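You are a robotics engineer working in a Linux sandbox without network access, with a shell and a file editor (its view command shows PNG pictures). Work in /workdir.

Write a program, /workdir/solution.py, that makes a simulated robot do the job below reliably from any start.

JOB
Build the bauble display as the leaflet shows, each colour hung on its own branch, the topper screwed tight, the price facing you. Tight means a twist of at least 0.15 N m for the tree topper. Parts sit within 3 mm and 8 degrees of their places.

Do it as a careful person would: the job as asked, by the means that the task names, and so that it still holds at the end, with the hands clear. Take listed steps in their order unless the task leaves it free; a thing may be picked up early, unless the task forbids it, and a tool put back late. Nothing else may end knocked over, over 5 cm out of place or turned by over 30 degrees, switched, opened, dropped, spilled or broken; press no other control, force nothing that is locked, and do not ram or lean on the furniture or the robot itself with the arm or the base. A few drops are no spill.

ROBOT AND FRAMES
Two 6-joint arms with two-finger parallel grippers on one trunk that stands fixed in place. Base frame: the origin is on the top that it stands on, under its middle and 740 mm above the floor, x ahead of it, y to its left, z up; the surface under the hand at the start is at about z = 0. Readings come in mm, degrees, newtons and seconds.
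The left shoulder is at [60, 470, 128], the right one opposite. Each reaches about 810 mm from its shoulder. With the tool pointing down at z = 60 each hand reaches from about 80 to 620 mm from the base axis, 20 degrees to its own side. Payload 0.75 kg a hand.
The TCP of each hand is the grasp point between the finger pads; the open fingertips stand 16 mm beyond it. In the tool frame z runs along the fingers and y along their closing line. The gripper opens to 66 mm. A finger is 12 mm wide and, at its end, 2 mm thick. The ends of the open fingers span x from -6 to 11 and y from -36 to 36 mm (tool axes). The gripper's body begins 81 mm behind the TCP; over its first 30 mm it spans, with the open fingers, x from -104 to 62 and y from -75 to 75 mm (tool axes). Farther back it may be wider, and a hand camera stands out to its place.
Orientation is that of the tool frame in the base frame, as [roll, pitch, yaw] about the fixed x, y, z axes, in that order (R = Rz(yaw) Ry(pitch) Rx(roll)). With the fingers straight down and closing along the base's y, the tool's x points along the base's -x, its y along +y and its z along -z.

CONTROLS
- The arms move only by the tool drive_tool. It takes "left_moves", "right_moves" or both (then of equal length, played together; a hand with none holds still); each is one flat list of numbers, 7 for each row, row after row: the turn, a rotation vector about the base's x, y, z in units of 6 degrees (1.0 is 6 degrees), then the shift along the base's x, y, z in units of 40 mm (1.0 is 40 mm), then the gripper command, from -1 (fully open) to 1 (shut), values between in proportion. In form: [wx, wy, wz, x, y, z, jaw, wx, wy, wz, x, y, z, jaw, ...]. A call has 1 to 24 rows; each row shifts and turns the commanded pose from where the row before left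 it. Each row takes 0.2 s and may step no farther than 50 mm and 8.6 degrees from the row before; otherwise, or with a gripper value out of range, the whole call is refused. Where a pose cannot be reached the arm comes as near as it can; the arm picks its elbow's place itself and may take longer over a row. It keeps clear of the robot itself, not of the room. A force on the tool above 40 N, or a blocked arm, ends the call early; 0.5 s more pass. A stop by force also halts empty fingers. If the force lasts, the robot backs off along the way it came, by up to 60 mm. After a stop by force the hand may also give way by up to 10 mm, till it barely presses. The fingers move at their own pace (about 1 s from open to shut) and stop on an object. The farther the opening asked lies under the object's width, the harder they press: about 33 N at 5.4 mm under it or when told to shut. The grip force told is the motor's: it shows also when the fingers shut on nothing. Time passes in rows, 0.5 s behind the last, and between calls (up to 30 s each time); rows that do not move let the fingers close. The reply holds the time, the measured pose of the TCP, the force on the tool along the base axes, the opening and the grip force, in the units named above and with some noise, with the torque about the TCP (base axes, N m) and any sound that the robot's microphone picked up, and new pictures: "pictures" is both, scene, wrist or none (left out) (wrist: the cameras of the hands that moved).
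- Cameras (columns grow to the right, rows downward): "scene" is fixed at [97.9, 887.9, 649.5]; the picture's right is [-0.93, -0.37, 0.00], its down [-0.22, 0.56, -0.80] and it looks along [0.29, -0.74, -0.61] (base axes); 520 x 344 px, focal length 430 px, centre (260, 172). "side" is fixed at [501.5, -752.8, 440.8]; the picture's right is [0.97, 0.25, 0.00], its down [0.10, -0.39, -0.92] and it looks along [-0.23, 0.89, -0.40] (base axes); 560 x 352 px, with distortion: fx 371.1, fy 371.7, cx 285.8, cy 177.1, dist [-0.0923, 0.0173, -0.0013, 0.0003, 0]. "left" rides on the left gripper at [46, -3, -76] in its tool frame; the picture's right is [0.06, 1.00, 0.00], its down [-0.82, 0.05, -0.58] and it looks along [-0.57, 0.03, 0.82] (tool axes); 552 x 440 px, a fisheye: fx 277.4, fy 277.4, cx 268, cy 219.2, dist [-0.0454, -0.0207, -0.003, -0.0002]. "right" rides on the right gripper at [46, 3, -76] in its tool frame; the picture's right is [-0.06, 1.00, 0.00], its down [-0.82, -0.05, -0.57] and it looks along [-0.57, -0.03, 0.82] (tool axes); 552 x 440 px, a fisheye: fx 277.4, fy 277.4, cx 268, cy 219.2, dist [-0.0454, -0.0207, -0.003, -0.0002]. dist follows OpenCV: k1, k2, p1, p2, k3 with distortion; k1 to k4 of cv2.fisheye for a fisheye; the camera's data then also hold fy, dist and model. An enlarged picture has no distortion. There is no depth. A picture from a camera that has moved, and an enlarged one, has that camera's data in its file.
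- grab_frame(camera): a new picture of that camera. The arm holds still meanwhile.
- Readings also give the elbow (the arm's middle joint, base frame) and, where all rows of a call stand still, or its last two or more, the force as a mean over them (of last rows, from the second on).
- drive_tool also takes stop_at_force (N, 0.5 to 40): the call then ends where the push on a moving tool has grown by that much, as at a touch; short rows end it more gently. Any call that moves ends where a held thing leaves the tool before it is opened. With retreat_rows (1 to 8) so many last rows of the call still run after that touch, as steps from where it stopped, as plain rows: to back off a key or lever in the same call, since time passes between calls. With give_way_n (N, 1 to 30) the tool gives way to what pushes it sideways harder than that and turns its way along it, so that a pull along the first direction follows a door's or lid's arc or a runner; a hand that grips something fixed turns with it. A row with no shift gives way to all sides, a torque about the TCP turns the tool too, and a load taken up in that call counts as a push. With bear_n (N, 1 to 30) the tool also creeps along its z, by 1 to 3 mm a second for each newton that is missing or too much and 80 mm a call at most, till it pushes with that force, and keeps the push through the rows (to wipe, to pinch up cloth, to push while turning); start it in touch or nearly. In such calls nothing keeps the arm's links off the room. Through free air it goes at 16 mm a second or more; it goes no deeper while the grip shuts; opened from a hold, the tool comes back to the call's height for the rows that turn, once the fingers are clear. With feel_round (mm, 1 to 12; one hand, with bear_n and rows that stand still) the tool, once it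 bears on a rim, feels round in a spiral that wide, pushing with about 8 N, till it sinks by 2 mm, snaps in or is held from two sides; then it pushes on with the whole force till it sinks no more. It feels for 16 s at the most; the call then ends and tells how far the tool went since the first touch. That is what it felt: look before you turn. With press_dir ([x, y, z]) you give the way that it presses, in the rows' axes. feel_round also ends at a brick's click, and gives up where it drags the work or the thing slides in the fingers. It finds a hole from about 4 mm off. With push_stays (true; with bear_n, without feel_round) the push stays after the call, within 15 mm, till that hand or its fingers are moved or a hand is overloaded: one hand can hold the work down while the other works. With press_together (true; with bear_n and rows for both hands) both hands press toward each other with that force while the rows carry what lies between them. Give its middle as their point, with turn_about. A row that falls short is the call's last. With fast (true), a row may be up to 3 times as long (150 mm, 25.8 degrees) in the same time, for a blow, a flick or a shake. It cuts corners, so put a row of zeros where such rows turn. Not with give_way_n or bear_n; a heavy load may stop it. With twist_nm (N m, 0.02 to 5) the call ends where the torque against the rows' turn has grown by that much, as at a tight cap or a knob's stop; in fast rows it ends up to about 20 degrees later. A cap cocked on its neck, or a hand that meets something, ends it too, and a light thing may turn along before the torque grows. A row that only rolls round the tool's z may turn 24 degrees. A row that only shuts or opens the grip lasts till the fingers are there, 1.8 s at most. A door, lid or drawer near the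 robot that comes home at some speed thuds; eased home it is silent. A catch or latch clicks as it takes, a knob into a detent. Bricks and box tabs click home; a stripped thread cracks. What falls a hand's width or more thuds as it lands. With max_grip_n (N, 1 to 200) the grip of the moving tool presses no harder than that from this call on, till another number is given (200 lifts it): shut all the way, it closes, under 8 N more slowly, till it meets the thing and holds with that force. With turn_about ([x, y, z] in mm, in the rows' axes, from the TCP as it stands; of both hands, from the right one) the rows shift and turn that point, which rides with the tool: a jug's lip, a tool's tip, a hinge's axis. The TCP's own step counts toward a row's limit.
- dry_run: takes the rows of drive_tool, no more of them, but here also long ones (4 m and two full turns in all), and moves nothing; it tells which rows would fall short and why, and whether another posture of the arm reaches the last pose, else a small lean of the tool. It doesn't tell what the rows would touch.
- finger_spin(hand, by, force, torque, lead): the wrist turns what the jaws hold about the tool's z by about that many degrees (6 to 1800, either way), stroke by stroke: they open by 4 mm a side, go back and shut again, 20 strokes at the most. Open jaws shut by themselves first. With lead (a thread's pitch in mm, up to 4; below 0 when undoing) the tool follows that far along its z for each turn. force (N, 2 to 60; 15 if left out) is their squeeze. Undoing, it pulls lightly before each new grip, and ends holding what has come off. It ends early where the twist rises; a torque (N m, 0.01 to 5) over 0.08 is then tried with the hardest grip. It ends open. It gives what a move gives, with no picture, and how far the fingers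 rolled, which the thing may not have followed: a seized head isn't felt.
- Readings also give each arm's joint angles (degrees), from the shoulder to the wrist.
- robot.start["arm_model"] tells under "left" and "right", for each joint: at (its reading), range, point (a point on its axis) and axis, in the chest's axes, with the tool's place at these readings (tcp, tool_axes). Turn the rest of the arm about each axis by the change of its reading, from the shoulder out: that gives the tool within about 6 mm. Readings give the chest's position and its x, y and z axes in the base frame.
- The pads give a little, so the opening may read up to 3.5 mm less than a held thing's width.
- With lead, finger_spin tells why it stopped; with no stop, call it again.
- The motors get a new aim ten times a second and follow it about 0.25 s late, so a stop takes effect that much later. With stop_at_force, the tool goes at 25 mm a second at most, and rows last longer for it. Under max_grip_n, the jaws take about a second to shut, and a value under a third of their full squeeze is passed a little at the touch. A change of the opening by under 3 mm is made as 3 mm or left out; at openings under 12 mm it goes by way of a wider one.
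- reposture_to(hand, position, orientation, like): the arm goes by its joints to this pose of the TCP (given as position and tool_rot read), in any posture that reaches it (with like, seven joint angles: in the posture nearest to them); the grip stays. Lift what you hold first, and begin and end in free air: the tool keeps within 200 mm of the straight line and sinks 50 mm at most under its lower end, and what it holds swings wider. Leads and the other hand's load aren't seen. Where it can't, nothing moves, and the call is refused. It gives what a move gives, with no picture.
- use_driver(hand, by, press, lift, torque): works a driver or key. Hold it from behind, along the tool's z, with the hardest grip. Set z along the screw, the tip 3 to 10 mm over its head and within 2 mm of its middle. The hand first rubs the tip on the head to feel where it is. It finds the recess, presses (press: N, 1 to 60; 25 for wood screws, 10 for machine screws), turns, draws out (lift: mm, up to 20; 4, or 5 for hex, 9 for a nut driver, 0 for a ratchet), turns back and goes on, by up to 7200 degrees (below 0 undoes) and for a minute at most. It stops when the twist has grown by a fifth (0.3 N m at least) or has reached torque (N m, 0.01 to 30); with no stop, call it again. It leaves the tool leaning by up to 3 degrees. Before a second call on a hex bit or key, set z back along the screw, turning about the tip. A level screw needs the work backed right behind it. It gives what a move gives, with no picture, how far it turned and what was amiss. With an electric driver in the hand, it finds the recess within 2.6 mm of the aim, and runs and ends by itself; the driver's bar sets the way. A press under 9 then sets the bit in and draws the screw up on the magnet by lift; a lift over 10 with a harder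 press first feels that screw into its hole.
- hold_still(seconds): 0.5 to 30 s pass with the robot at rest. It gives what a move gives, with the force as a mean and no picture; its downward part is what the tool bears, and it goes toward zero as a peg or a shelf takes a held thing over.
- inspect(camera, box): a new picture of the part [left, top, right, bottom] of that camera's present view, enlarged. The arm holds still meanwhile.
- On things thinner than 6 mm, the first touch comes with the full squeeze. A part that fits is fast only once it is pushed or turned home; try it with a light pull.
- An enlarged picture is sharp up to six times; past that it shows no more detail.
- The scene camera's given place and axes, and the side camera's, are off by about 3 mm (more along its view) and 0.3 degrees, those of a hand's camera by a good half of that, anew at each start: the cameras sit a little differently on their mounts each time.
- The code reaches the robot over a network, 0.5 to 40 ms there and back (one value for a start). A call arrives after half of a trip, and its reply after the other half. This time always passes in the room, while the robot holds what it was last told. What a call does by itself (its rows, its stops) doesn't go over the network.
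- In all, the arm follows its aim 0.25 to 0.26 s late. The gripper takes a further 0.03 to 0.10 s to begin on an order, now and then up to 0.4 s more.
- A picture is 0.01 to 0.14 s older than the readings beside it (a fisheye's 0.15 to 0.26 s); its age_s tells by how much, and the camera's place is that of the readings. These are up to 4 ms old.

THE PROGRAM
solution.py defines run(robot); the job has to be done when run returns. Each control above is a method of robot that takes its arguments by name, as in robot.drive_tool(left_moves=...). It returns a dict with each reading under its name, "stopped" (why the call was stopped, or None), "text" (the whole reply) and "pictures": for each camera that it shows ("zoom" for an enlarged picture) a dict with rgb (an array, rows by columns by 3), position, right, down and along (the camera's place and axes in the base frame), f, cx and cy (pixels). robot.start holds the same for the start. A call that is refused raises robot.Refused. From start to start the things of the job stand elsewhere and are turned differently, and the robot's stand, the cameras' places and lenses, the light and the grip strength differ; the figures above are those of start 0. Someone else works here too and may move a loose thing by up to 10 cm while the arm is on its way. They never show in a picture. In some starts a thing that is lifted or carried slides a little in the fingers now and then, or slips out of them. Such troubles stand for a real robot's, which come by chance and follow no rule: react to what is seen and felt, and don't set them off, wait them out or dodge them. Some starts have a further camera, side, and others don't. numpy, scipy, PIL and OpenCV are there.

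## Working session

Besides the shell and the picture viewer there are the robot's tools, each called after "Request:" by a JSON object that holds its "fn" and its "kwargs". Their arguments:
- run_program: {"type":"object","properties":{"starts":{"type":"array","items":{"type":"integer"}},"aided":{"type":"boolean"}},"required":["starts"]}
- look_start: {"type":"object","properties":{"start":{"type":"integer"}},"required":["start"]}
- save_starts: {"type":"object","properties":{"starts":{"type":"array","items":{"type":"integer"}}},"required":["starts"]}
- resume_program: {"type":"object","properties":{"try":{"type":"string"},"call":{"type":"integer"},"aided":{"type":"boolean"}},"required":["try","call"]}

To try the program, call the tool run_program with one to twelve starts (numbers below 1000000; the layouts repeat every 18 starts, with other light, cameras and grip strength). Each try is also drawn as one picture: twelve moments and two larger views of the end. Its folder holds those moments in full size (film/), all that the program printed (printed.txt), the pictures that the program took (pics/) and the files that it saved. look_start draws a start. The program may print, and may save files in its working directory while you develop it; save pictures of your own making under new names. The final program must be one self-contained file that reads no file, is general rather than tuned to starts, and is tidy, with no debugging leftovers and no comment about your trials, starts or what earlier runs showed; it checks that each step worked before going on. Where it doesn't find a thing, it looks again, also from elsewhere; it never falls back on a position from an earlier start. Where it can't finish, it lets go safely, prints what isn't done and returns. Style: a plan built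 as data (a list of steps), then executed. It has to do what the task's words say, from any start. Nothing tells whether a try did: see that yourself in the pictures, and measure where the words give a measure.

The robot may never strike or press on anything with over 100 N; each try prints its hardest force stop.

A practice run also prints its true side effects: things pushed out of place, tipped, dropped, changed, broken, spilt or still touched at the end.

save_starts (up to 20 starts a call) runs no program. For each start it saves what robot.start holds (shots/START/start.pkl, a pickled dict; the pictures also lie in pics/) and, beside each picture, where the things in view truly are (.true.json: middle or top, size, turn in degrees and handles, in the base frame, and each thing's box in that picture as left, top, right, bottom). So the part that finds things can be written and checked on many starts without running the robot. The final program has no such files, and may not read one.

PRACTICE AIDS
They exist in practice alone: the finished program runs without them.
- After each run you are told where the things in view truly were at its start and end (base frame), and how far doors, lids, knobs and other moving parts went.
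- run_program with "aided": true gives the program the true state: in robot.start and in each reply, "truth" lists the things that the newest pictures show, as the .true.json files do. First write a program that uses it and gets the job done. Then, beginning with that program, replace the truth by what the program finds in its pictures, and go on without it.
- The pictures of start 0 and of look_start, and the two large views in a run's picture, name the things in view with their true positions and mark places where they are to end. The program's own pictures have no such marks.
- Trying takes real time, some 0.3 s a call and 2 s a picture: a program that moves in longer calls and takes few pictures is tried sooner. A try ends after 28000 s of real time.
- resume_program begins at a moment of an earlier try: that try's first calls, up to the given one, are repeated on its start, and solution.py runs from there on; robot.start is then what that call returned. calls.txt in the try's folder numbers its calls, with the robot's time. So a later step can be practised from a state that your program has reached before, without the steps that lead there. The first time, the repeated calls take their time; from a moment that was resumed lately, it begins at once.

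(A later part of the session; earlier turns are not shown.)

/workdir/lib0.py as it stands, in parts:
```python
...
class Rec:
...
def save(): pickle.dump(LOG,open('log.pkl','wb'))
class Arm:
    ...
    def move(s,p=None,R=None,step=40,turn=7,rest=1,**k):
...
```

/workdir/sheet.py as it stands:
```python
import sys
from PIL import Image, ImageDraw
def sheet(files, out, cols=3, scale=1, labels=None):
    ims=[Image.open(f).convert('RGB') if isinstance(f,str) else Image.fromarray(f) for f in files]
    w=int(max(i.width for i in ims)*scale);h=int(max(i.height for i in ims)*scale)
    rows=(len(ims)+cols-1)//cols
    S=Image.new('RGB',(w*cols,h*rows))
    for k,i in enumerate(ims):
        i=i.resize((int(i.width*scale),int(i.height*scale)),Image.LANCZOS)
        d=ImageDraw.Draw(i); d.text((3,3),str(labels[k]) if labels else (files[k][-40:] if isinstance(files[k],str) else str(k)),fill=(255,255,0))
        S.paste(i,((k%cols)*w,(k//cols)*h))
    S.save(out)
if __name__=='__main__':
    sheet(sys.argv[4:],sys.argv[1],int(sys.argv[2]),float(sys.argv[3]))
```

View /workdir/v/right.png

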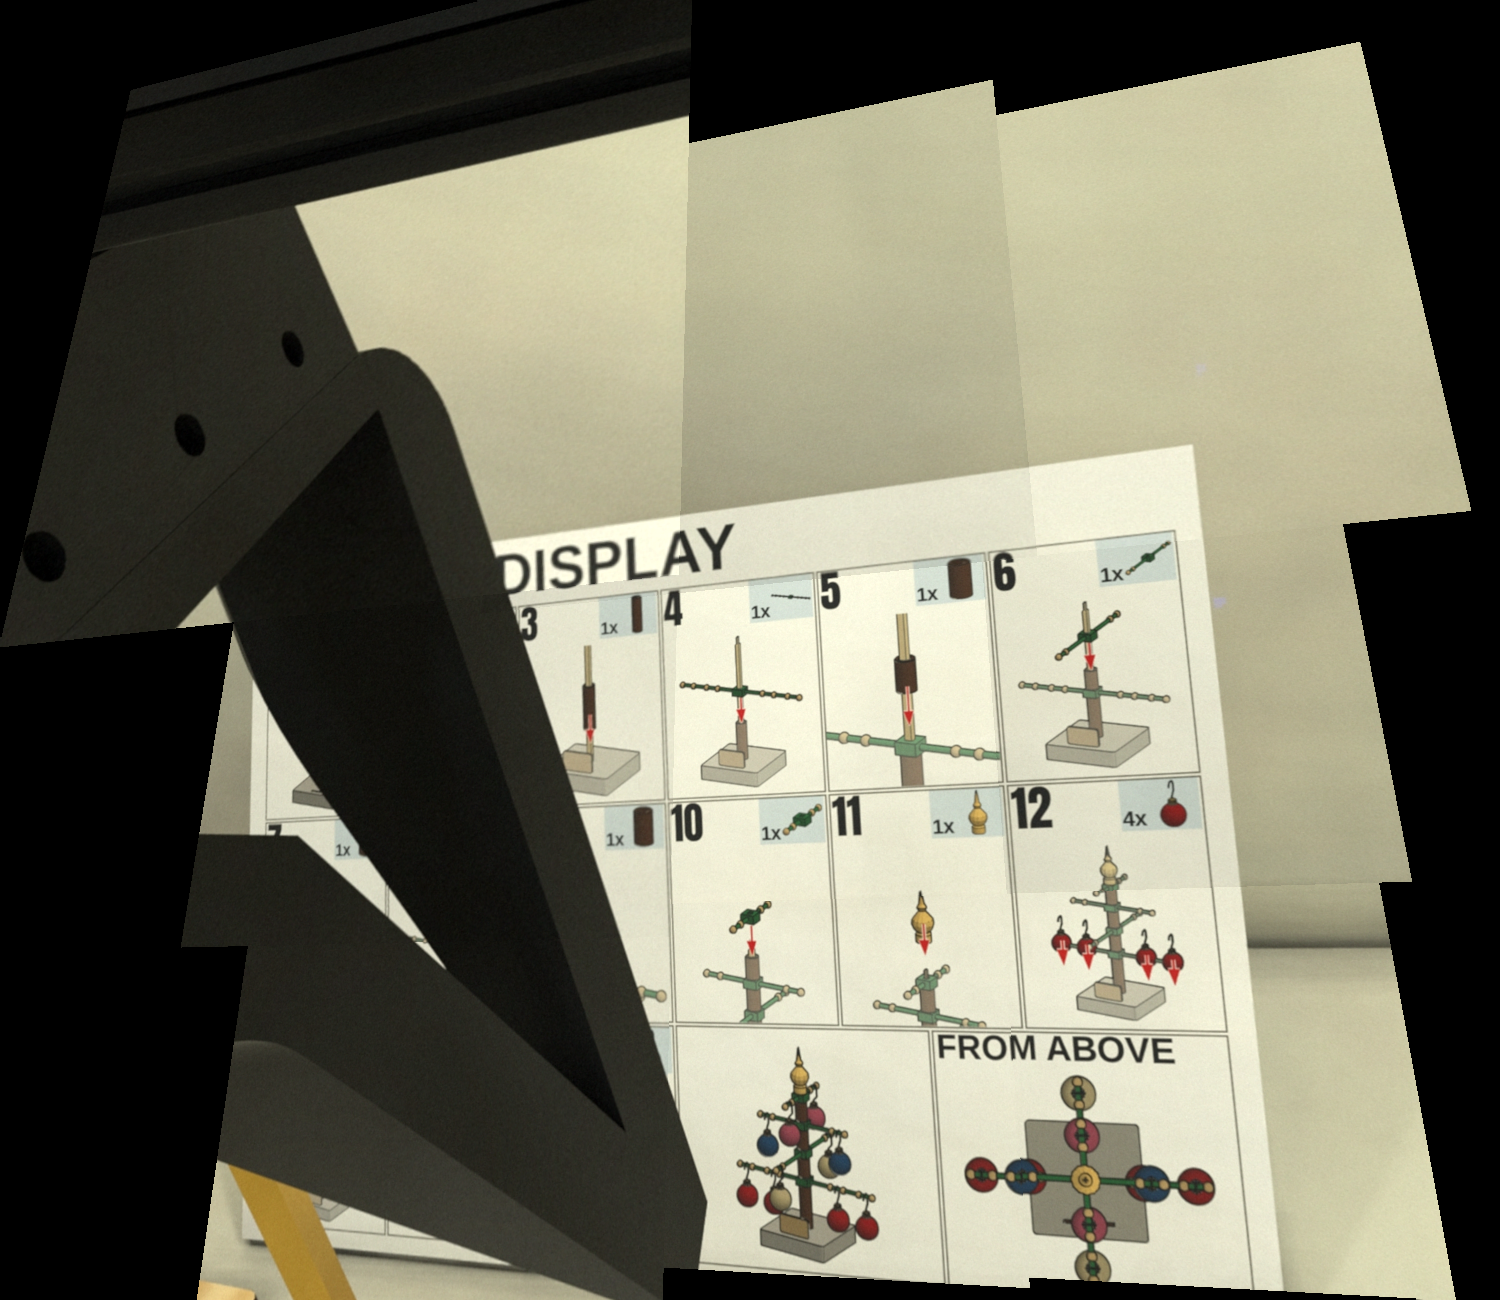

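View /workdir/v/left.png

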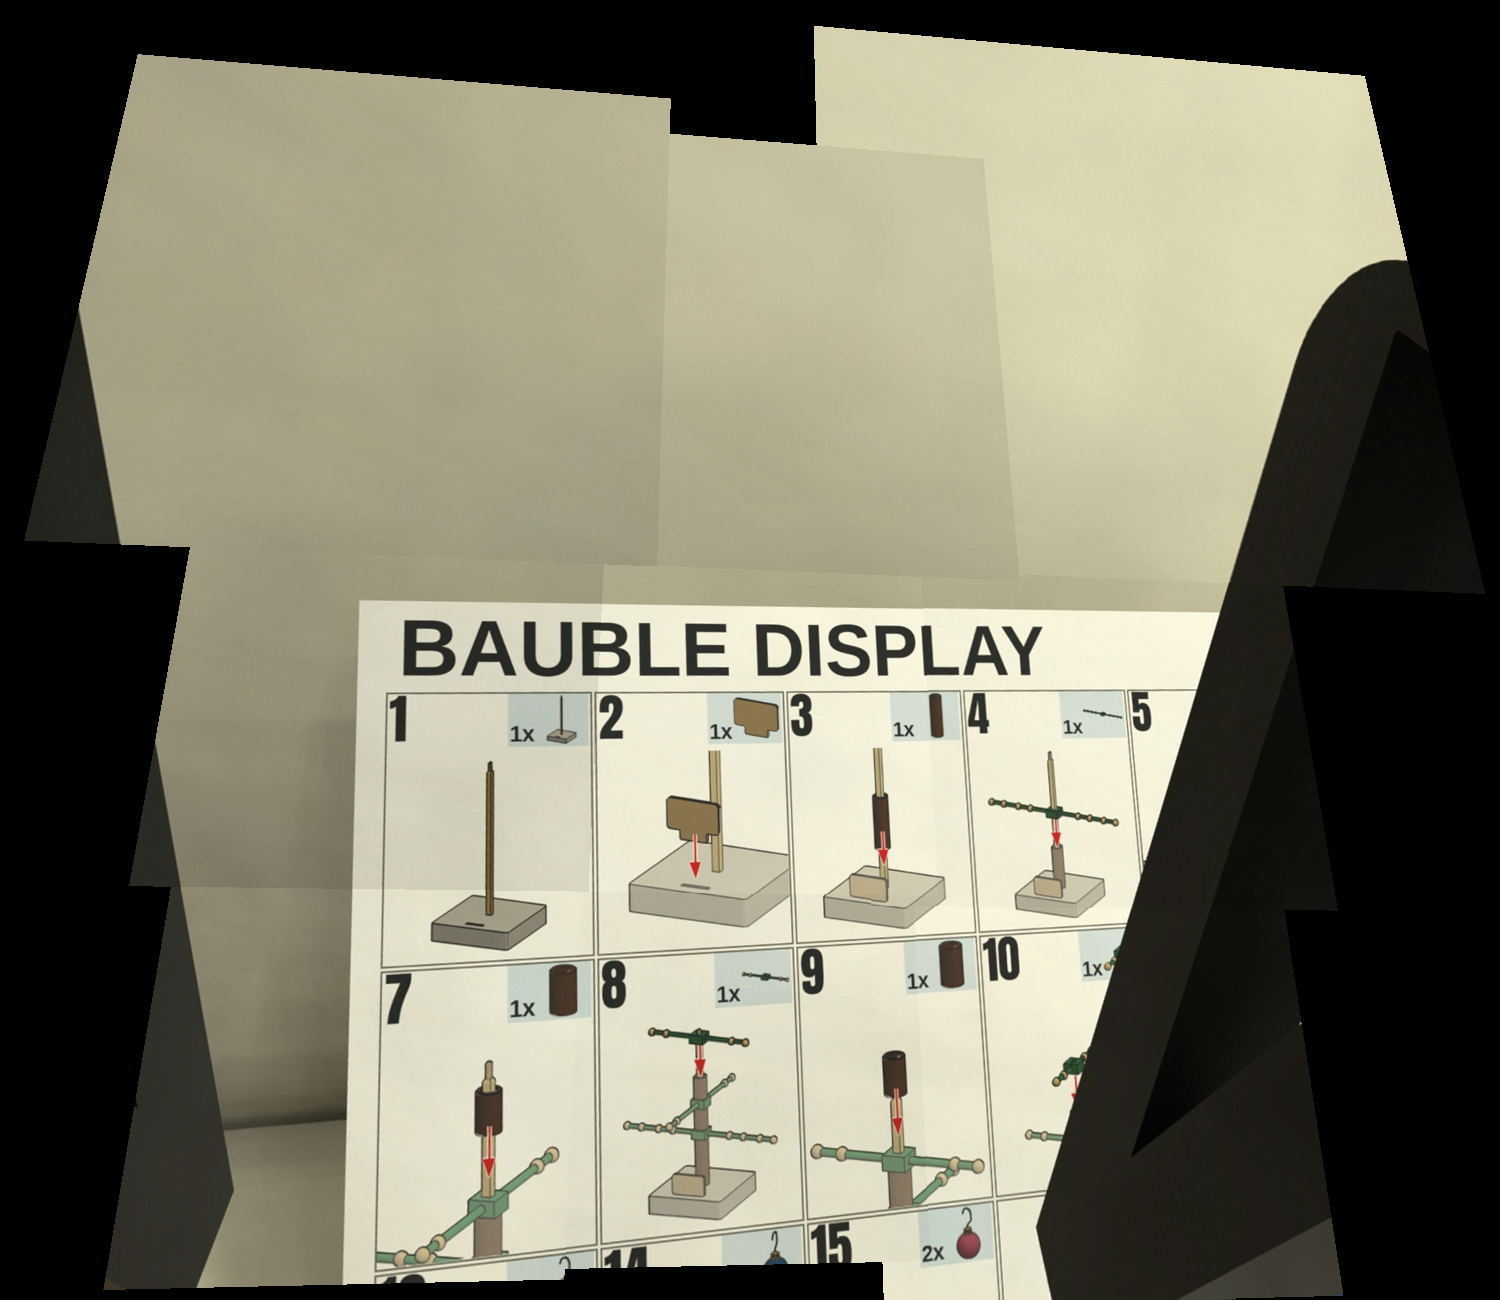

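```bash
cd /workdir; python3 - <<'E'
import pickle
L=pickle.load(open('runs/003_start13/log.pkl','rb'))
for i in (2,13):
    print(L[i][0],len(L[i][1]['right_moves'])/7); print(L[i][2]['text']); print([k for k in L[i][2]])
print(L[4][2].keys(), L[3][2].keys(), L[3][2]['text'])
import numpy as np
for s in range(18):
    S=pickle.load(open(f'shots/{s}/start.pkl','rb'))
    m=S['arm_model']
    print(s,S['left_position'],S['right_position'],m['left']['point'][1],m['right']['point'][1],S['chest position'],'side' in S['pictures'],[(round(S['pictures'][c]['f']),S['pictures'][c].get('model'),S['pictures'][c]['rgb'].shape[:2]) for c in ('left','right','scene')], S['pictures']['scene']['position'])
E
```

```text
drive_tool 5.0
clock: 3.1
left_position: [233.8, 295.8, 332.8]
left_tool_rot: [-180.0, 20.1, 179.7]
left_contact_force: [7.2, -8.1, 8.9]
left_ft_torque: [-0.25, -0.1, -0.15]
left_grip_width: 65.9
left_grip_force: 0.0
left_joint angles: [58.9, -26.5, 0.0, 97.5, -17.2, 97.8, 54.5]
left_elbow: [18.1, 538.9, 423.0]
right_position: [332.8, -35.3, 303.5]
right_tool_rot: [179.4, 14.9, -172.7]
right_contact_force: [-3.6, -10.3, -3.8]
right_ft_torque: [0.32, -0.13, 0.13]
right_grip_width: 65.9
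right_grip_force: 0.1
right_joint angles: [62.4, 39.6, 0.0, 14.7, -13.2, 116.0, 48.2]
right_elbow: [170.2, -260.0, 320.7]
right hand out of reach, approached as far as the arm can: row 4 (row 4: the arm is stretched; short by 31.0 mm and 6.0 degrees)
right joints allow a turn about the tool's z of: [120.0, -220.0]
chest position: [-0.2, 0.1, 127.9]
chest axes: [[1.0, 0.0, 0.0], [0.0, 1.0, 0.0], [0.0, 0.0, 1.0]]
['stopped', 'text', 'clock', 'left_position', 'left_tool_rot', 'left_contact_force', 'left_ft_torque', 'left_grip_width', 'left_grip_force', 'left_joint angles', 'left_elbow', 'right_position', 'right_tool_rot', 'right_contact_force', 'right_ft_torque', 'right_grip_width', 'right_grip_force', 'right_joint angles', 'right_elbow', 'right hand out of reach, approached as far as the arm can', "right joints allow a turn about the tool's z of", 'chest position', 'chest axes', 'pictures']
drive_tool 6.0
clock: 5.2
left_position: [233.7, 295.8, 332.8]
left_tool_rot: [-180.0, 20.1, 179.7]
left_contact_force: [7.7, -8.4, 8.0]
left_ft_torque: [-0.24, -0.09, -0.14]
left_grip_width: 65.9
left_grip_force: 0.1
left_joint angles: [58.9, -26.5, 0.0, 97.5, -17.2, 97.8, 54.5]
left_elbow: [18.1, 538.9, 423.0]
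right_position: [307.8, -210.7, 277.4]
right_tool_rot: [-179.2, -5.3, 177.5]
right_contact_force: [11.7, 11.6, 7.3]
right_ft_torque: [0.06, -0.24, -0.04]
right_grip_width: 65.9
right_grip_force: 0.1
right_joint angles: [44.5, 3.5, 0.0, 76.4, 3.4, 104.3, 47.6]
right_elbow: [115.1, -416.0, 424.0]
right joints allow a turn about the tool's z of: [120.0, -220.0]
chest position: [-0.2, 0.1, 127.9]
chest axes: [[1.0, 0.0, 0.0], [0.0, 1.0, 0.0], [0.0, 0.0, 1.0]]
['stopped', 'text', 'clock', 'left_position', 'left_tool_rot', 'left_contact_force', 'left_ft_torque', 'left_grip_width', 'left_grip_force', 'left_joint angles', 'left_elbow', 'right_position', 'right_tool_rot', 'right_contact_force', 'right_ft_torque', 'right_grip_width', 'right_grip_force', 'right_joint angles', 'right_elbow', "right joints allow a turn about the tool's z of", 'chest position', 'chest axes', 'pictures']
dict_keys(['stopped', 'text', '5.92 times; it has an f, cx and cy of its own', 'pictures']) dict_keys(['stopped', 'text', 'taken', 'pictures']) taken
0 [313.6, 165.6, 277.7] [340.4, -97.6, 223.9] [60.0, 470.0, 0.0] [60.0, -470.0, 0.0] [-0.2, -0.0, 128.0] True [(277, 'fisheye', (440, 552)), (277, 'fisheye', (440, 552)), (430, None, (344, 520))] [ 97.9 887.9 649.5]
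1 [297.3, 194.0, 277.5] [288.6, -26.4, 223.4] [60.0, 470.0, 0.0] [60.0, -470.0, 0.0] [-0.2, -0.1, 128.0] True [(277, 'fisheye', (440, 552)), (277, 'fisheye', (440, 552)), (473, None, (344, 520))] [ -271.6 -1076.1  1223.6]
2 [335.4, 251.1, 225.6] [279.8, -76.2, 259.6] [60.0, 470.0, 0.0] [60.0, -470.0, 0.0] [-0.0, -0.2, 128.0] True [(277, 'fisheye', (440, 552)), (277, 'fisheye', (440, 552)), (346, None, (344, 520))] [ 617.8 -609.9  691.7]
3 [299.9, 189.4, 291.0] [288.6, -24.6, 223.5] [60.0, 470.0, 0.0] [60.0, -470.0, 0.0] [-0.0, -0.1, 128.0] True [(277, 'fisheye', (440, 552)), (277, 'fisheye', (440, 552)), (370, None, (344, 520))] [527.3 675.5 807. ]
4 [305.8, 178.7, 262.8] [345.7, -78.8, 223.7] [60.0, 470.0, 0.0] [60.0, -470.0, 0.0] [0.1, -0.2, 128.1] True [(277, 'fisheye', (440, 552)), (277, 'fisheye', (440, 552)), (443, None, (344, 520))] [464.7 880.9 677.2]
5 [312.0, 168.8, 260.3] [348.4, -64.3, 222.6] [60.0, 470.0, 0.0] [60.0, -470.0, 0.0] [-0.3, -0.1, 128.2] True [(277, 'fisheye', (440, 552)), (277, 'fisheye', (440, 552)), (382, None, (344, 520))] [-222.9 -450.5  688.3]
6 [367.7, 292.9, 225.6] [340.2, -98.9, 224.3] [60.0, 470.0, 0.0] [60.0, -470.0, 0.0] [0.1, 0.0, 128.0] True [(277, 'fisheye', (440, 552)), (277, 'fisheye', (440, 552)), (454, None, (344, 520))] [-146.6  693.8  789.9]
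7 [334.2, 252.4, 262.8] [344.0, -83.5, 223.8] [60.0, 470.0, 0.0] [60.0, -470.0, 0.0] [-0.0, -0.2, 128.1] True [(277, 'fisheye', (440, 552)), (277, 'fisheye', (440, 552)), (380, None, (344, 520))] [-203.5 -457.5  602.7]
8 [322.6, 267.0, 260.8] [350.1, -53.1, 222.6] [60.0, 470.0, 0.0] [60.0, -470.0, 0.0] [-0.1, -0.1, 128.1] True [(277, 'fisheye', (440, 552)), (277, 'fisheye', (440, 552)), (473, None, (344, 520))] [128.4 894.6 681.7]
9 [362.4, 210.2, 225.7] [337.9, -105.8, 223.5] [60.0, 470.0, 0.0] [60.0, -470.0, 0.0] [0.1, -0.1, 127.8] True [(277, 'fisheye', (440, 552)), (277, 'fisheye', (440, 552)), (405, None, (344, 520))] [612.3 701.  840.9]
10 [297.9, 193.3, 265.9] [347.0, -71.1, 223.8] [60.0, 470.0, 0.0] [60.0, -470.0, 0.0] [0.0, 0.0, 128.0] True [(277, 'fisheye', (440, 552)), (277, 'fisheye', (440, 552)), (410, None, (344, 520))] [-182.7 -525.3  654.8]
11 [306.7, 177.9, 279.1] [345.8, -77.6, 224.3] [60.0, 470.0, 0.0] [60.0, -470.0, 0.0] [0.2, -0.1, 127.9] True [(277, 'fisheye', (440, 552)), (277, 'fisheye', (440, 552)), (416, None, (344, 520))] [103.2 887.5 624.6]
12 [394.0, 300.8, 225.1] [351.3, -46.5, 223.8] [60.0, 470.0, 0.0] [60.0, -470.0, 0.0] [0.0, -0.2, 128.0] True [(277, 'fisheye', (440, 552)), (277, 'fisheye', (440, 552)), (473, None, (344, 520))] [-266.3 -688.1 1563.3]
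13 [362.8, 209.1, 225.5] [346.8, -71.1, 222.6] [60.0, 470.0, 0.0] [60.0, -470.0, 0.0] [-0.2, 0.1, 127.9] True [(277, 'fisheye', (440, 552)), (277, 'fisheye', (440, 552)), (473, None, (344, 520))] [ 75.7 831.3 654.4]
14 [363.9, 206.5, 224.2] [335.5, -113.0, 262.7] [60.0, 470.0, 0.0] [60.0, -470.0, 0.0] [0.0, 0.1, 128.1] True [(277, 'fisheye', (440, 552)), (277, 'fisheye', (440, 552)), (473, None, (344, 520))] [-168.1 -302.6  867.9]
15 [288.0, 207.9, 299.0] [341.7, -96.1, 254.4] [60.0, 470.0, 0.0] [60.0, -470.0, 0.0] [-0.0, -0.2, 127.9] True [(277, 'fisheye', (440, 552)), (277, 'fisheye', (440, 552)), (473, None, (344, 520))] [-549.3 -976.7 1062.2]
16 [288.1, 205.9, 275.0] [346.8, -72.4, 223.9] [60.0, 470.0, 0.0] [60.0, -470.0, 0.0] [-0.1, -0.2, 127.9] True [(277, 'fisheye', (440, 552)), (277, 'fisheye', (440, 552)), (450, None, (344, 520))] [ -89.4 -367.2  924.4]
17 [381.6, 313.5, 226.0] [349.6, -57.6, 224.0] [60.0, 470.0, 0.0] [60.0, -470.0, 0.0] [0.0, -0.0, 127.8] True [(277, 'fisheye', (440, 552)), (277, 'fisheye', (440, 552)), (465, None, (344, 520))] [-285.7 -475.2  657. ]
```

```bash
cd /workdir; cat > kin.py <<'E'
import numpy as np
from scipy.spatial.transform import Rotation as Rot
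def rpy(a): return Rot.from_euler('xyz',a,degrees=True).as_matrix()
def rv(v): return Rot.from_rotvec(np.radians(v)).as_matrix()
def vr(R): return np.degrees(Rot.from_matrix(R).as_rotvec())
def Rx(a): c,s=np.cos(np.radians(a)),np.sin(np.radians(a)); return np.array([[1,0,0],[0,c,-s],[0,s,c]])
def Ry(a): c,s=np.cos(np.radians(a)),np.sin(np.radians(a)); return np.array([[c,0,s],[0,1,0],[-s,0,c]])
def Rz(a): c,s=np.cos(np.radians(a)),np.sin(np.radians(a)); return np.array([[c,-s,0],[s,c,0],[0,0,1]])
SH={'left':np.array([60,470,128.]),'right':np.array([60,-470,128.])}
UP,FORE,HAND=np.hypot(300,59.55),300.,199.8
BEND=np.degrees(np.arctan2(59.55,300))
def std(side,j):
    s=-1 if side=='left' else 1
    return np.array([s*j[0],j[1],j[3],s*j[4],j[5],s*j[6]],float)
def chain(side,q):
    R1=Rz(q[0]); R2=R1@Ry(q[1]); e=SH[side]+R2@[59.55,0,300]
    R3=R2@Ry(q[2]-90); w=e+R3[:,0]*FORE; R4=R3@Rx(q[3]); R5=R4@Ry(q[4]); R6=R5@Rx(q[5])
    p=w+R6[:,0]*HAND
    axes=np.array([R1[:,2],R1[:,1],R1[:,1],R3[:,0],R4[:,1],R5[:,0]]); pts=np.array([SH[side],SH[side],e,w,w,w])
    return p,R6@Ry(90),pts,axes
def fk(side,q): return chain(side,q)[:2]
def ik(side,p,R,near=None):
    w=np.asarray(p)-R[:,2]*HAND-SH[side]; d=np.linalg.norm(w)
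    c=(d*d-UP*UP-FORE*FORE)/(2*UP*FORE)
    if abs(c)>1: return None
    b=np.arccos(c); el=np.arctan2(w[2],np.hypot(w[0],w[1]))+np.arctan2(FORE*np.sin(b),UP+FORE*np.cos(b))
    q1=np.degrees(np.arctan2(w[1],w[0])); q2=90-BEND-np.degrees(el); q3=np.degrees(b)+BEND
    M=(Rz(q1)@Ry(q2+q3-90)).T@R@Ry(-90)
    q5=np.degrees(np.arccos(np.clip(M[0,0],-1,1))); q4=np.degrees(np.arctan2(M[1,0],-M[2,0])); q6=np.degrees(np.arctan2(M[0,1],M[0,2]))
    q=np.array([q1,q2,q3,q4,q5,q6])
    if near is not None:
        alt=np.array([q1,q2,q3,q4+180,-q5,q6+180])
        c=[x-360*np.round((x-near)/360) for x in (q,alt)]
        q=min(c,key=lambda x:np.abs(x-near).sum())
    return q
def tool(az,tilt,roll=0):
    "fingers point toward azimuth az, tilt from straight down; camera below at roll 0"
    return Rz(az)@Ry(180-tilt)@Rz(roll)
def project(pic,P):
    P=np.atleast_2d(P)-pic['position']; x,y,z=P@pic['right'],P@pic['down'],P@pic['along']
    if pic.get('model')=='fisheye':
        r=np.hypot(x,y)+1e-9; t=np.arctan2(r,z); k=pic['dist']; td=t*(1+k[0]*t**2+k[1]*t**4+k[2]*t**6+k[3]*t**8)
        u,v=x/r*td,y/r*td
    elif pic.get('model')=='radial':
        k=pic['dist']; a,b=x/z,y/z; r2=a*a+b*b; g=1+k[0]*r2+k[1]*r2*r2
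        u=a*g+2*k[2]*a*b+k[3]*(r2+2*a*a); v=b*g+k[2]*(r2+2*b*b)+2*k[3]*a*b
    else: u,v=x/z,y/z
    return np.c_[pic['cx']+pic['f']*u,pic['cy']+pic.get('fy',pic['f'])*v]
E
python3 - <<'E'
import pickle,numpy as np
from kin import *
np.set_printoptions(precision=2,suppress=True)
L=pickle.load(open('runs/003_start13/log.pkl','rb'))
for i in (0,1,2,13,14,15,30,50):
    r=L[i][2]
    if 'left_position' not in r: continue
    for s in ('left','right'):
        q=std(s,r[s+'_joint angles']); p,R=fk(s,q); Rr=rpy(r[s+'_tool_rot'])
        print(i,s,p-r[s+'_position'],vr(R@Rr.T),ik(s,r[s+'_position'],Rr)-q)
print(tool(0,0))
for s in range(0,18,3):
    S=pickle.load(open(f'shots/{s}/start.pkl','rb'))
    for c in ('left','right'):
        P=S['pictures'][c]; R=rpy(S[c+'_tool_rot']); print(c,R.T@(P['position']-S[c+'_position']),R.T@P['along'],R.T@P['right'],P['cx'],P['cy'],P['dist'])
E
```

```text
0 left [ 0.2   0.28 -0.12] [-0.04  0.03  0.  ] [-0.07  0.01 -0.04  0.05  0.03 -0.07]
0 right [-0.2  -0.05 -0.26] [-0.09  0.04  0.1 ] [-0.02 -0.04  0.02  0.02 -0.08  0.08]
1 left [-0.35 -0.12 -0.31] [ 0.06  0.11 -0.  ] [ 0.04 -0.03 -0.01  0.05 -0.07  0.04]
1 right [-0.25 -0.06 -0.26] [-0.08  0.1   0.14] [-0.01 -0.05  0.04 -0.04 -0.11  0.13]
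2 left [-0.22 -0.23  0.3 ] [-0.03 -0.01 -0.07] [ 0.07 -0.01  0.06  0.01 -0.03 -0.01]
2 right [ 0.58 -0.29 -0.33] [-0.07  0.01 -0.  ] [ 0.07  0.   -0.08  0.01  0.03  0.07]
13 left [-0.12 -0.23  0.3 ] [-0.03 -0.01 -0.07] [ 0.04 -0.01  0.07  0.01 -0.02 -0.03]
13 right [-0.21  0.1   0.09] [-0.03 -0.01  0.08] [-0.05 -0.    0.02  0.03 -0.03  0.04]
14 left [ 0.07 -0.17 -0.26] [ 0.05  0.04 -0.07] [ 0.02 -0.05  0.02 -0.01 -0.02 -0.05]
14 right [-0.72  0.18  0.34] [0.04 0.06 0.1 ] [-0.06  0.05 -0.   -0.07 -0.06  0.02]
30 left [-0.26 -0.13 -0.08] [-0.1   0.05 -0.1 ] [-0.02  0.04 -0.06  0.11  0.05 -0.09]
30 right [-0.72  0.18  0.34] [0.04 0.06 0.1 ] [-0.06  0.05 -0.   -0.07 -0.06  0.02]
50 left [-0.06  0.2  -0.08] [-0.04  0.03  0.  ] [-0.05  0.04 -0.06  0.05  0.03 -0.03]
50 right [-0.72  0.18  0.44] [0.04 0.06 0.1 ] [-0.06  0.05  0.02 -0.07 -0.09  0.02]
[[-1.  0.  0.]
 [ 0.  1.  0.]
 [-0.  0. -1.]]
left [ 47.03  -3.17 -74.6 ] [-0.57  0.04  0.82] [ 0.06  1.   -0.  ] 268.0 219.2 [-0.05 -0.02 -0.   -0.  ]
right [ 45.36   2.15 -75.64] [-0.57 -0.03  0.82] [-0.06  1.    0.  ] 268.0 219.2 [-0.05 -0.02 -0.   -0.  ]
left [ 46.73  -3.17 -74.71] [-0.57  0.03  0.82] [ 0.06  1.   -0.  ] 268.0 219.2 [-0.05 -0.02 -0.   -0.  ]
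right [ 45.35   1.93 -75.84] [-0.57 -0.03  0.82] [-0.06  1.   -0.  ] 268.0 219.2 [-0.05 -0.02 -0.   -0.  ]
left [ 46.76  -3.18 -74.92] [-0.57  0.03  0.82] [0.06 1.   0.  ] 268.0 219.2 [-0.05 -0.02 -0.   -0.  ]
right [ 45.66   1.85 -75.73] [-0.57 -0.03  0.82] [-0.06  1.    0.  ] 268.0 219.2 [-0.05 -0.02 -0.   -0.  ]
left [ 46.73  -3.4  -74.6 ] [-0.57  0.04  0.82] [ 0.06  1.   -0.  ] 268.0 219.2 [-0.05 -0.02 -0.   -0.  ]
right [ 45.59   1.75 -75.65] [-0.57 -0.03  0.82] [-0.06  1.   -0.  ] 268.0 219.2 [-0.05 -0.02 -0.   -0.  ]
left [ 46.82  -3.21 -74.65] [-0.57  0.03  0.82] [ 0.06  1.   -0.  ] 268.0 219.2 [-0.05 -0.02 -0.   -0.  ]
right [ 45.76   1.95 -76.03] [-0.57 -0.03  0.82] [-0.06  1.   -0.  ] 268.0 219.2 [-0.05 -0.02 -0.   -0.  ]
left [ 46.89  -3.28 -74.68] [-0.58  0.03  0.82] [0.06 1.   0.  ] 268.0 219.2 [-0.05 -0.02 -0.   -0.  ]
right [ 45.42   2.15 -75.62] [-0.57 -0.03  0.82] [-0.06  1.   -0.  ] 268.0 219.2 [-0.05 -0.02 -0.   -0.  ]
```

```bash
cd /workdir; cat >> lib0.py <<'E'
def zoom(robot,cam,P,size,pic=None):
    pic=pic or robot.grab_frame(camera=cam)['pictures'][cam]
    u,v=project(pic,P)[0]; H,W=pic['rgb'].shape[:2]; a=size/2; b=a if cam in('left','right') else a*H/W
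    u=np.clip(u,a,W-a); v=np.clip(v,b,H-b)
    return robot.inspect(camera=cam,box=[int(u-a),int(v-b),int(u+a),int(v+b)])['pictures']['zoom']
E
cat kin.py lib0.py > solution.py; cat >> solution.py <<'E'
def run(robot):
    robot=Rec(robot)
    try:
        L=Arm(robot,'left'); R=Arm(robot,'right')
        R.move([300,-160,200],tool(0,0))
        L.move([300,380,200],tool(0,0))
        pic=robot.grab_frame(camera='left')['pictures']['left']
        for P,s in (([365,409,50],260),([302,352,55],90),([309,472,55],90),([365,409,55],90)):
            zoom(robot,'left',P,s,pic)
        L.move([470,370,170],tool(0,0))
        pic=robot.grab_frame(camera='left')['pictures']['left']
        zoom(robot,'left',[482,370,30],120,pic)
        L.move([400,380,130],tool(0,45))
        pic=robot.grab_frame(camera='left')['pictures']['left']
        zoom(robot,'left',[482,370,30],120,pic)
        L.move([300,250,250],tool(-45,45))
        L.move([370,175,280],tool(-45,55))
        pic=robot.grab_frame(camera='left')['pictures']['left']
        zoom(robot,'left',[406,141,270],120,pic)
        L.move([300,250,250],tool(-45,45))
        L.move([280,120,150],tool(-45,0))
        pic=robot.grab_frame(camera='left')['pictures']['left']
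        zoom(robot,'left',[364,127,25],100,pic)
        zoom(robot,'left',[286,179,25],80,pic)
        L.move([250,250,250],tool(-45,10))
        R.move([343,-100,90],tool(0,0))
        pic=robot.grab_frame(camera='right')['pictures']['right']
        zoom(robot,'right',[343,-100,10],90,pic)
        R.move([343,-150,250],tool(0,0))
        pic=robot.grab_frame(camera='right')['pictures']['right']
        zoom(robot,'right',[343,-130,10],240,pic)
        pic=robot.grab_frame(camera='scene')['pictures']['scene']
        for P in ([309,472,55],[429,465,55],[482,370,30],[406,141,270],[240,90,40],[400,141,20]):
            zoom(robot,'scene',P,86,pic)
    finally: save()
E
cat > zs.py <<'E'
import pickle,sys,glob,numpy as np
from sheet import sheet
def zs(run,out,idx=None,cols=3,scale=1,kinds=('zoom',),gain=1):
    L=pickle.load(open(glob.glob(f'runs/{run}*/log.pkl')[0],'rb'))
    Z=[(i,c,p) for i,(n,k,r) in enumerate(L) for c,p in r.get('pictures',{}).items() if c in kinds and i>0]
    if idx is not None: Z=[Z[i] for i in idx if i<len(Z)]
    sheet([np.clip(p['rgb']*float(gain),0,255).astype(np.uint8) for i,c,p in Z],out,cols,scale,[f'{i} {c} f={p["f"]:.0f}' for i,c,p in Z])
E
```

```text
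(no output)
```

Request:
{"fn": "run_program", "kwargs": {"starts": [13]}}

```text
start 13: the program ran to its end; ended at 19 s after 36 calls; force stops 0; side effects: none; picture: runs/004_start13/film.png
truly, at the start (base frame, mm): marble base middle [406.0, 141.0, 141.0], turned -72.0 degrees; long sleeve middle [428.0, 24.0, 38.0], turned -89.0 degrees; longest branch middle [305.0, -213.0, 7.0], turned 5.0 degrees; hooked bauble middle [309.0, 472.0, 47.0], turned -94.0 degrees; hooked bauble middle [365.0, 409.0, 47.0], turned -94.0 degrees; hooked bauble middle [362.0, 349.0, 47.0], turned -94.0 degrees; hooked bauble middle [489.0, 461.0, 47.0], turned -94.0 degrees; short sleeve middle [176.0, 220.0, 18.0], turned -85.0 degrees; long branch middle [381.0, -150.0, 7.0], turned 3.0 degrees; hooked bauble middle [302.0, 352.0, 47.0], turned -94.0 degrees; hooked bauble middle [429.0, 465.0, 47.0], turned -94.0 degrees; short sleeve middle [286.0, 179.0, 18.0], turned -94.0 degrees; short branch middle [343.0, -100.0, 7.0], turned -1.0 degrees; hooked bauble middle [369.0, 469.0, 47.0], turned -94.0 degrees; hooked bauble middle [422.0, 345.0, 47.0], turned -94.0 degrees; short sleeve middle [344.0, 279.0, 18.0], turned -126.0 degrees
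truly, at the end (base frame, mm): marble base middle [406.0, 141.0, 141.0], turned -72.0 degrees; long sleeve middle [428.0, 24.0, 38.0], turned -89.0 degrees; longest branch middle [305.0, -213.0, 7.0], turned 5.0 degrees; hooked bauble middle [309.0, 472.0, 47.0], turned -94.0 degrees; hooked bauble middle [365.0, 409.0, 47.0], turned -94.0 degrees; hooked bauble middle [362.0, 349.0, 47.0], turned -94.0 degrees; hooked bauble middle [489.0, 461.0, 47.0], turned -94.0 degrees; short sleeve middle [176.0, 220.0, 18.0], turned -85.0 degrees; long branch middle [381.0, -150.0, 7.0], turned 3.0 degrees; hooked bauble middle [302.0, 352.0, 47.0], turned -94.0 degrees; hooked bauble middle [429.0, 465.0, 47.0], turned -94.0 degrees; short sleeve middle [286.0, 179.0, 18.0], turned -94.0 degrees; short branch middle [343.0, -100.0, 7.0], turned -1.0 degrees; hooked bauble middle [369.0, 469.0, 47.0], turned -94.0 degrees; hooked bauble middle [422.0, 345.0, 47.0], turned -94.0 degrees; short sleeve middle [344.0, 279.0, 18.0], turned -126.0 degrees
```

```bash
cd /workdir; python3 -c "
from zs import zs
zs('004','v/a.png',range(9),gain=1.3); zs('004','v/b.png',range(9,18),gain=1.3)"
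```

```text
(no output)
```

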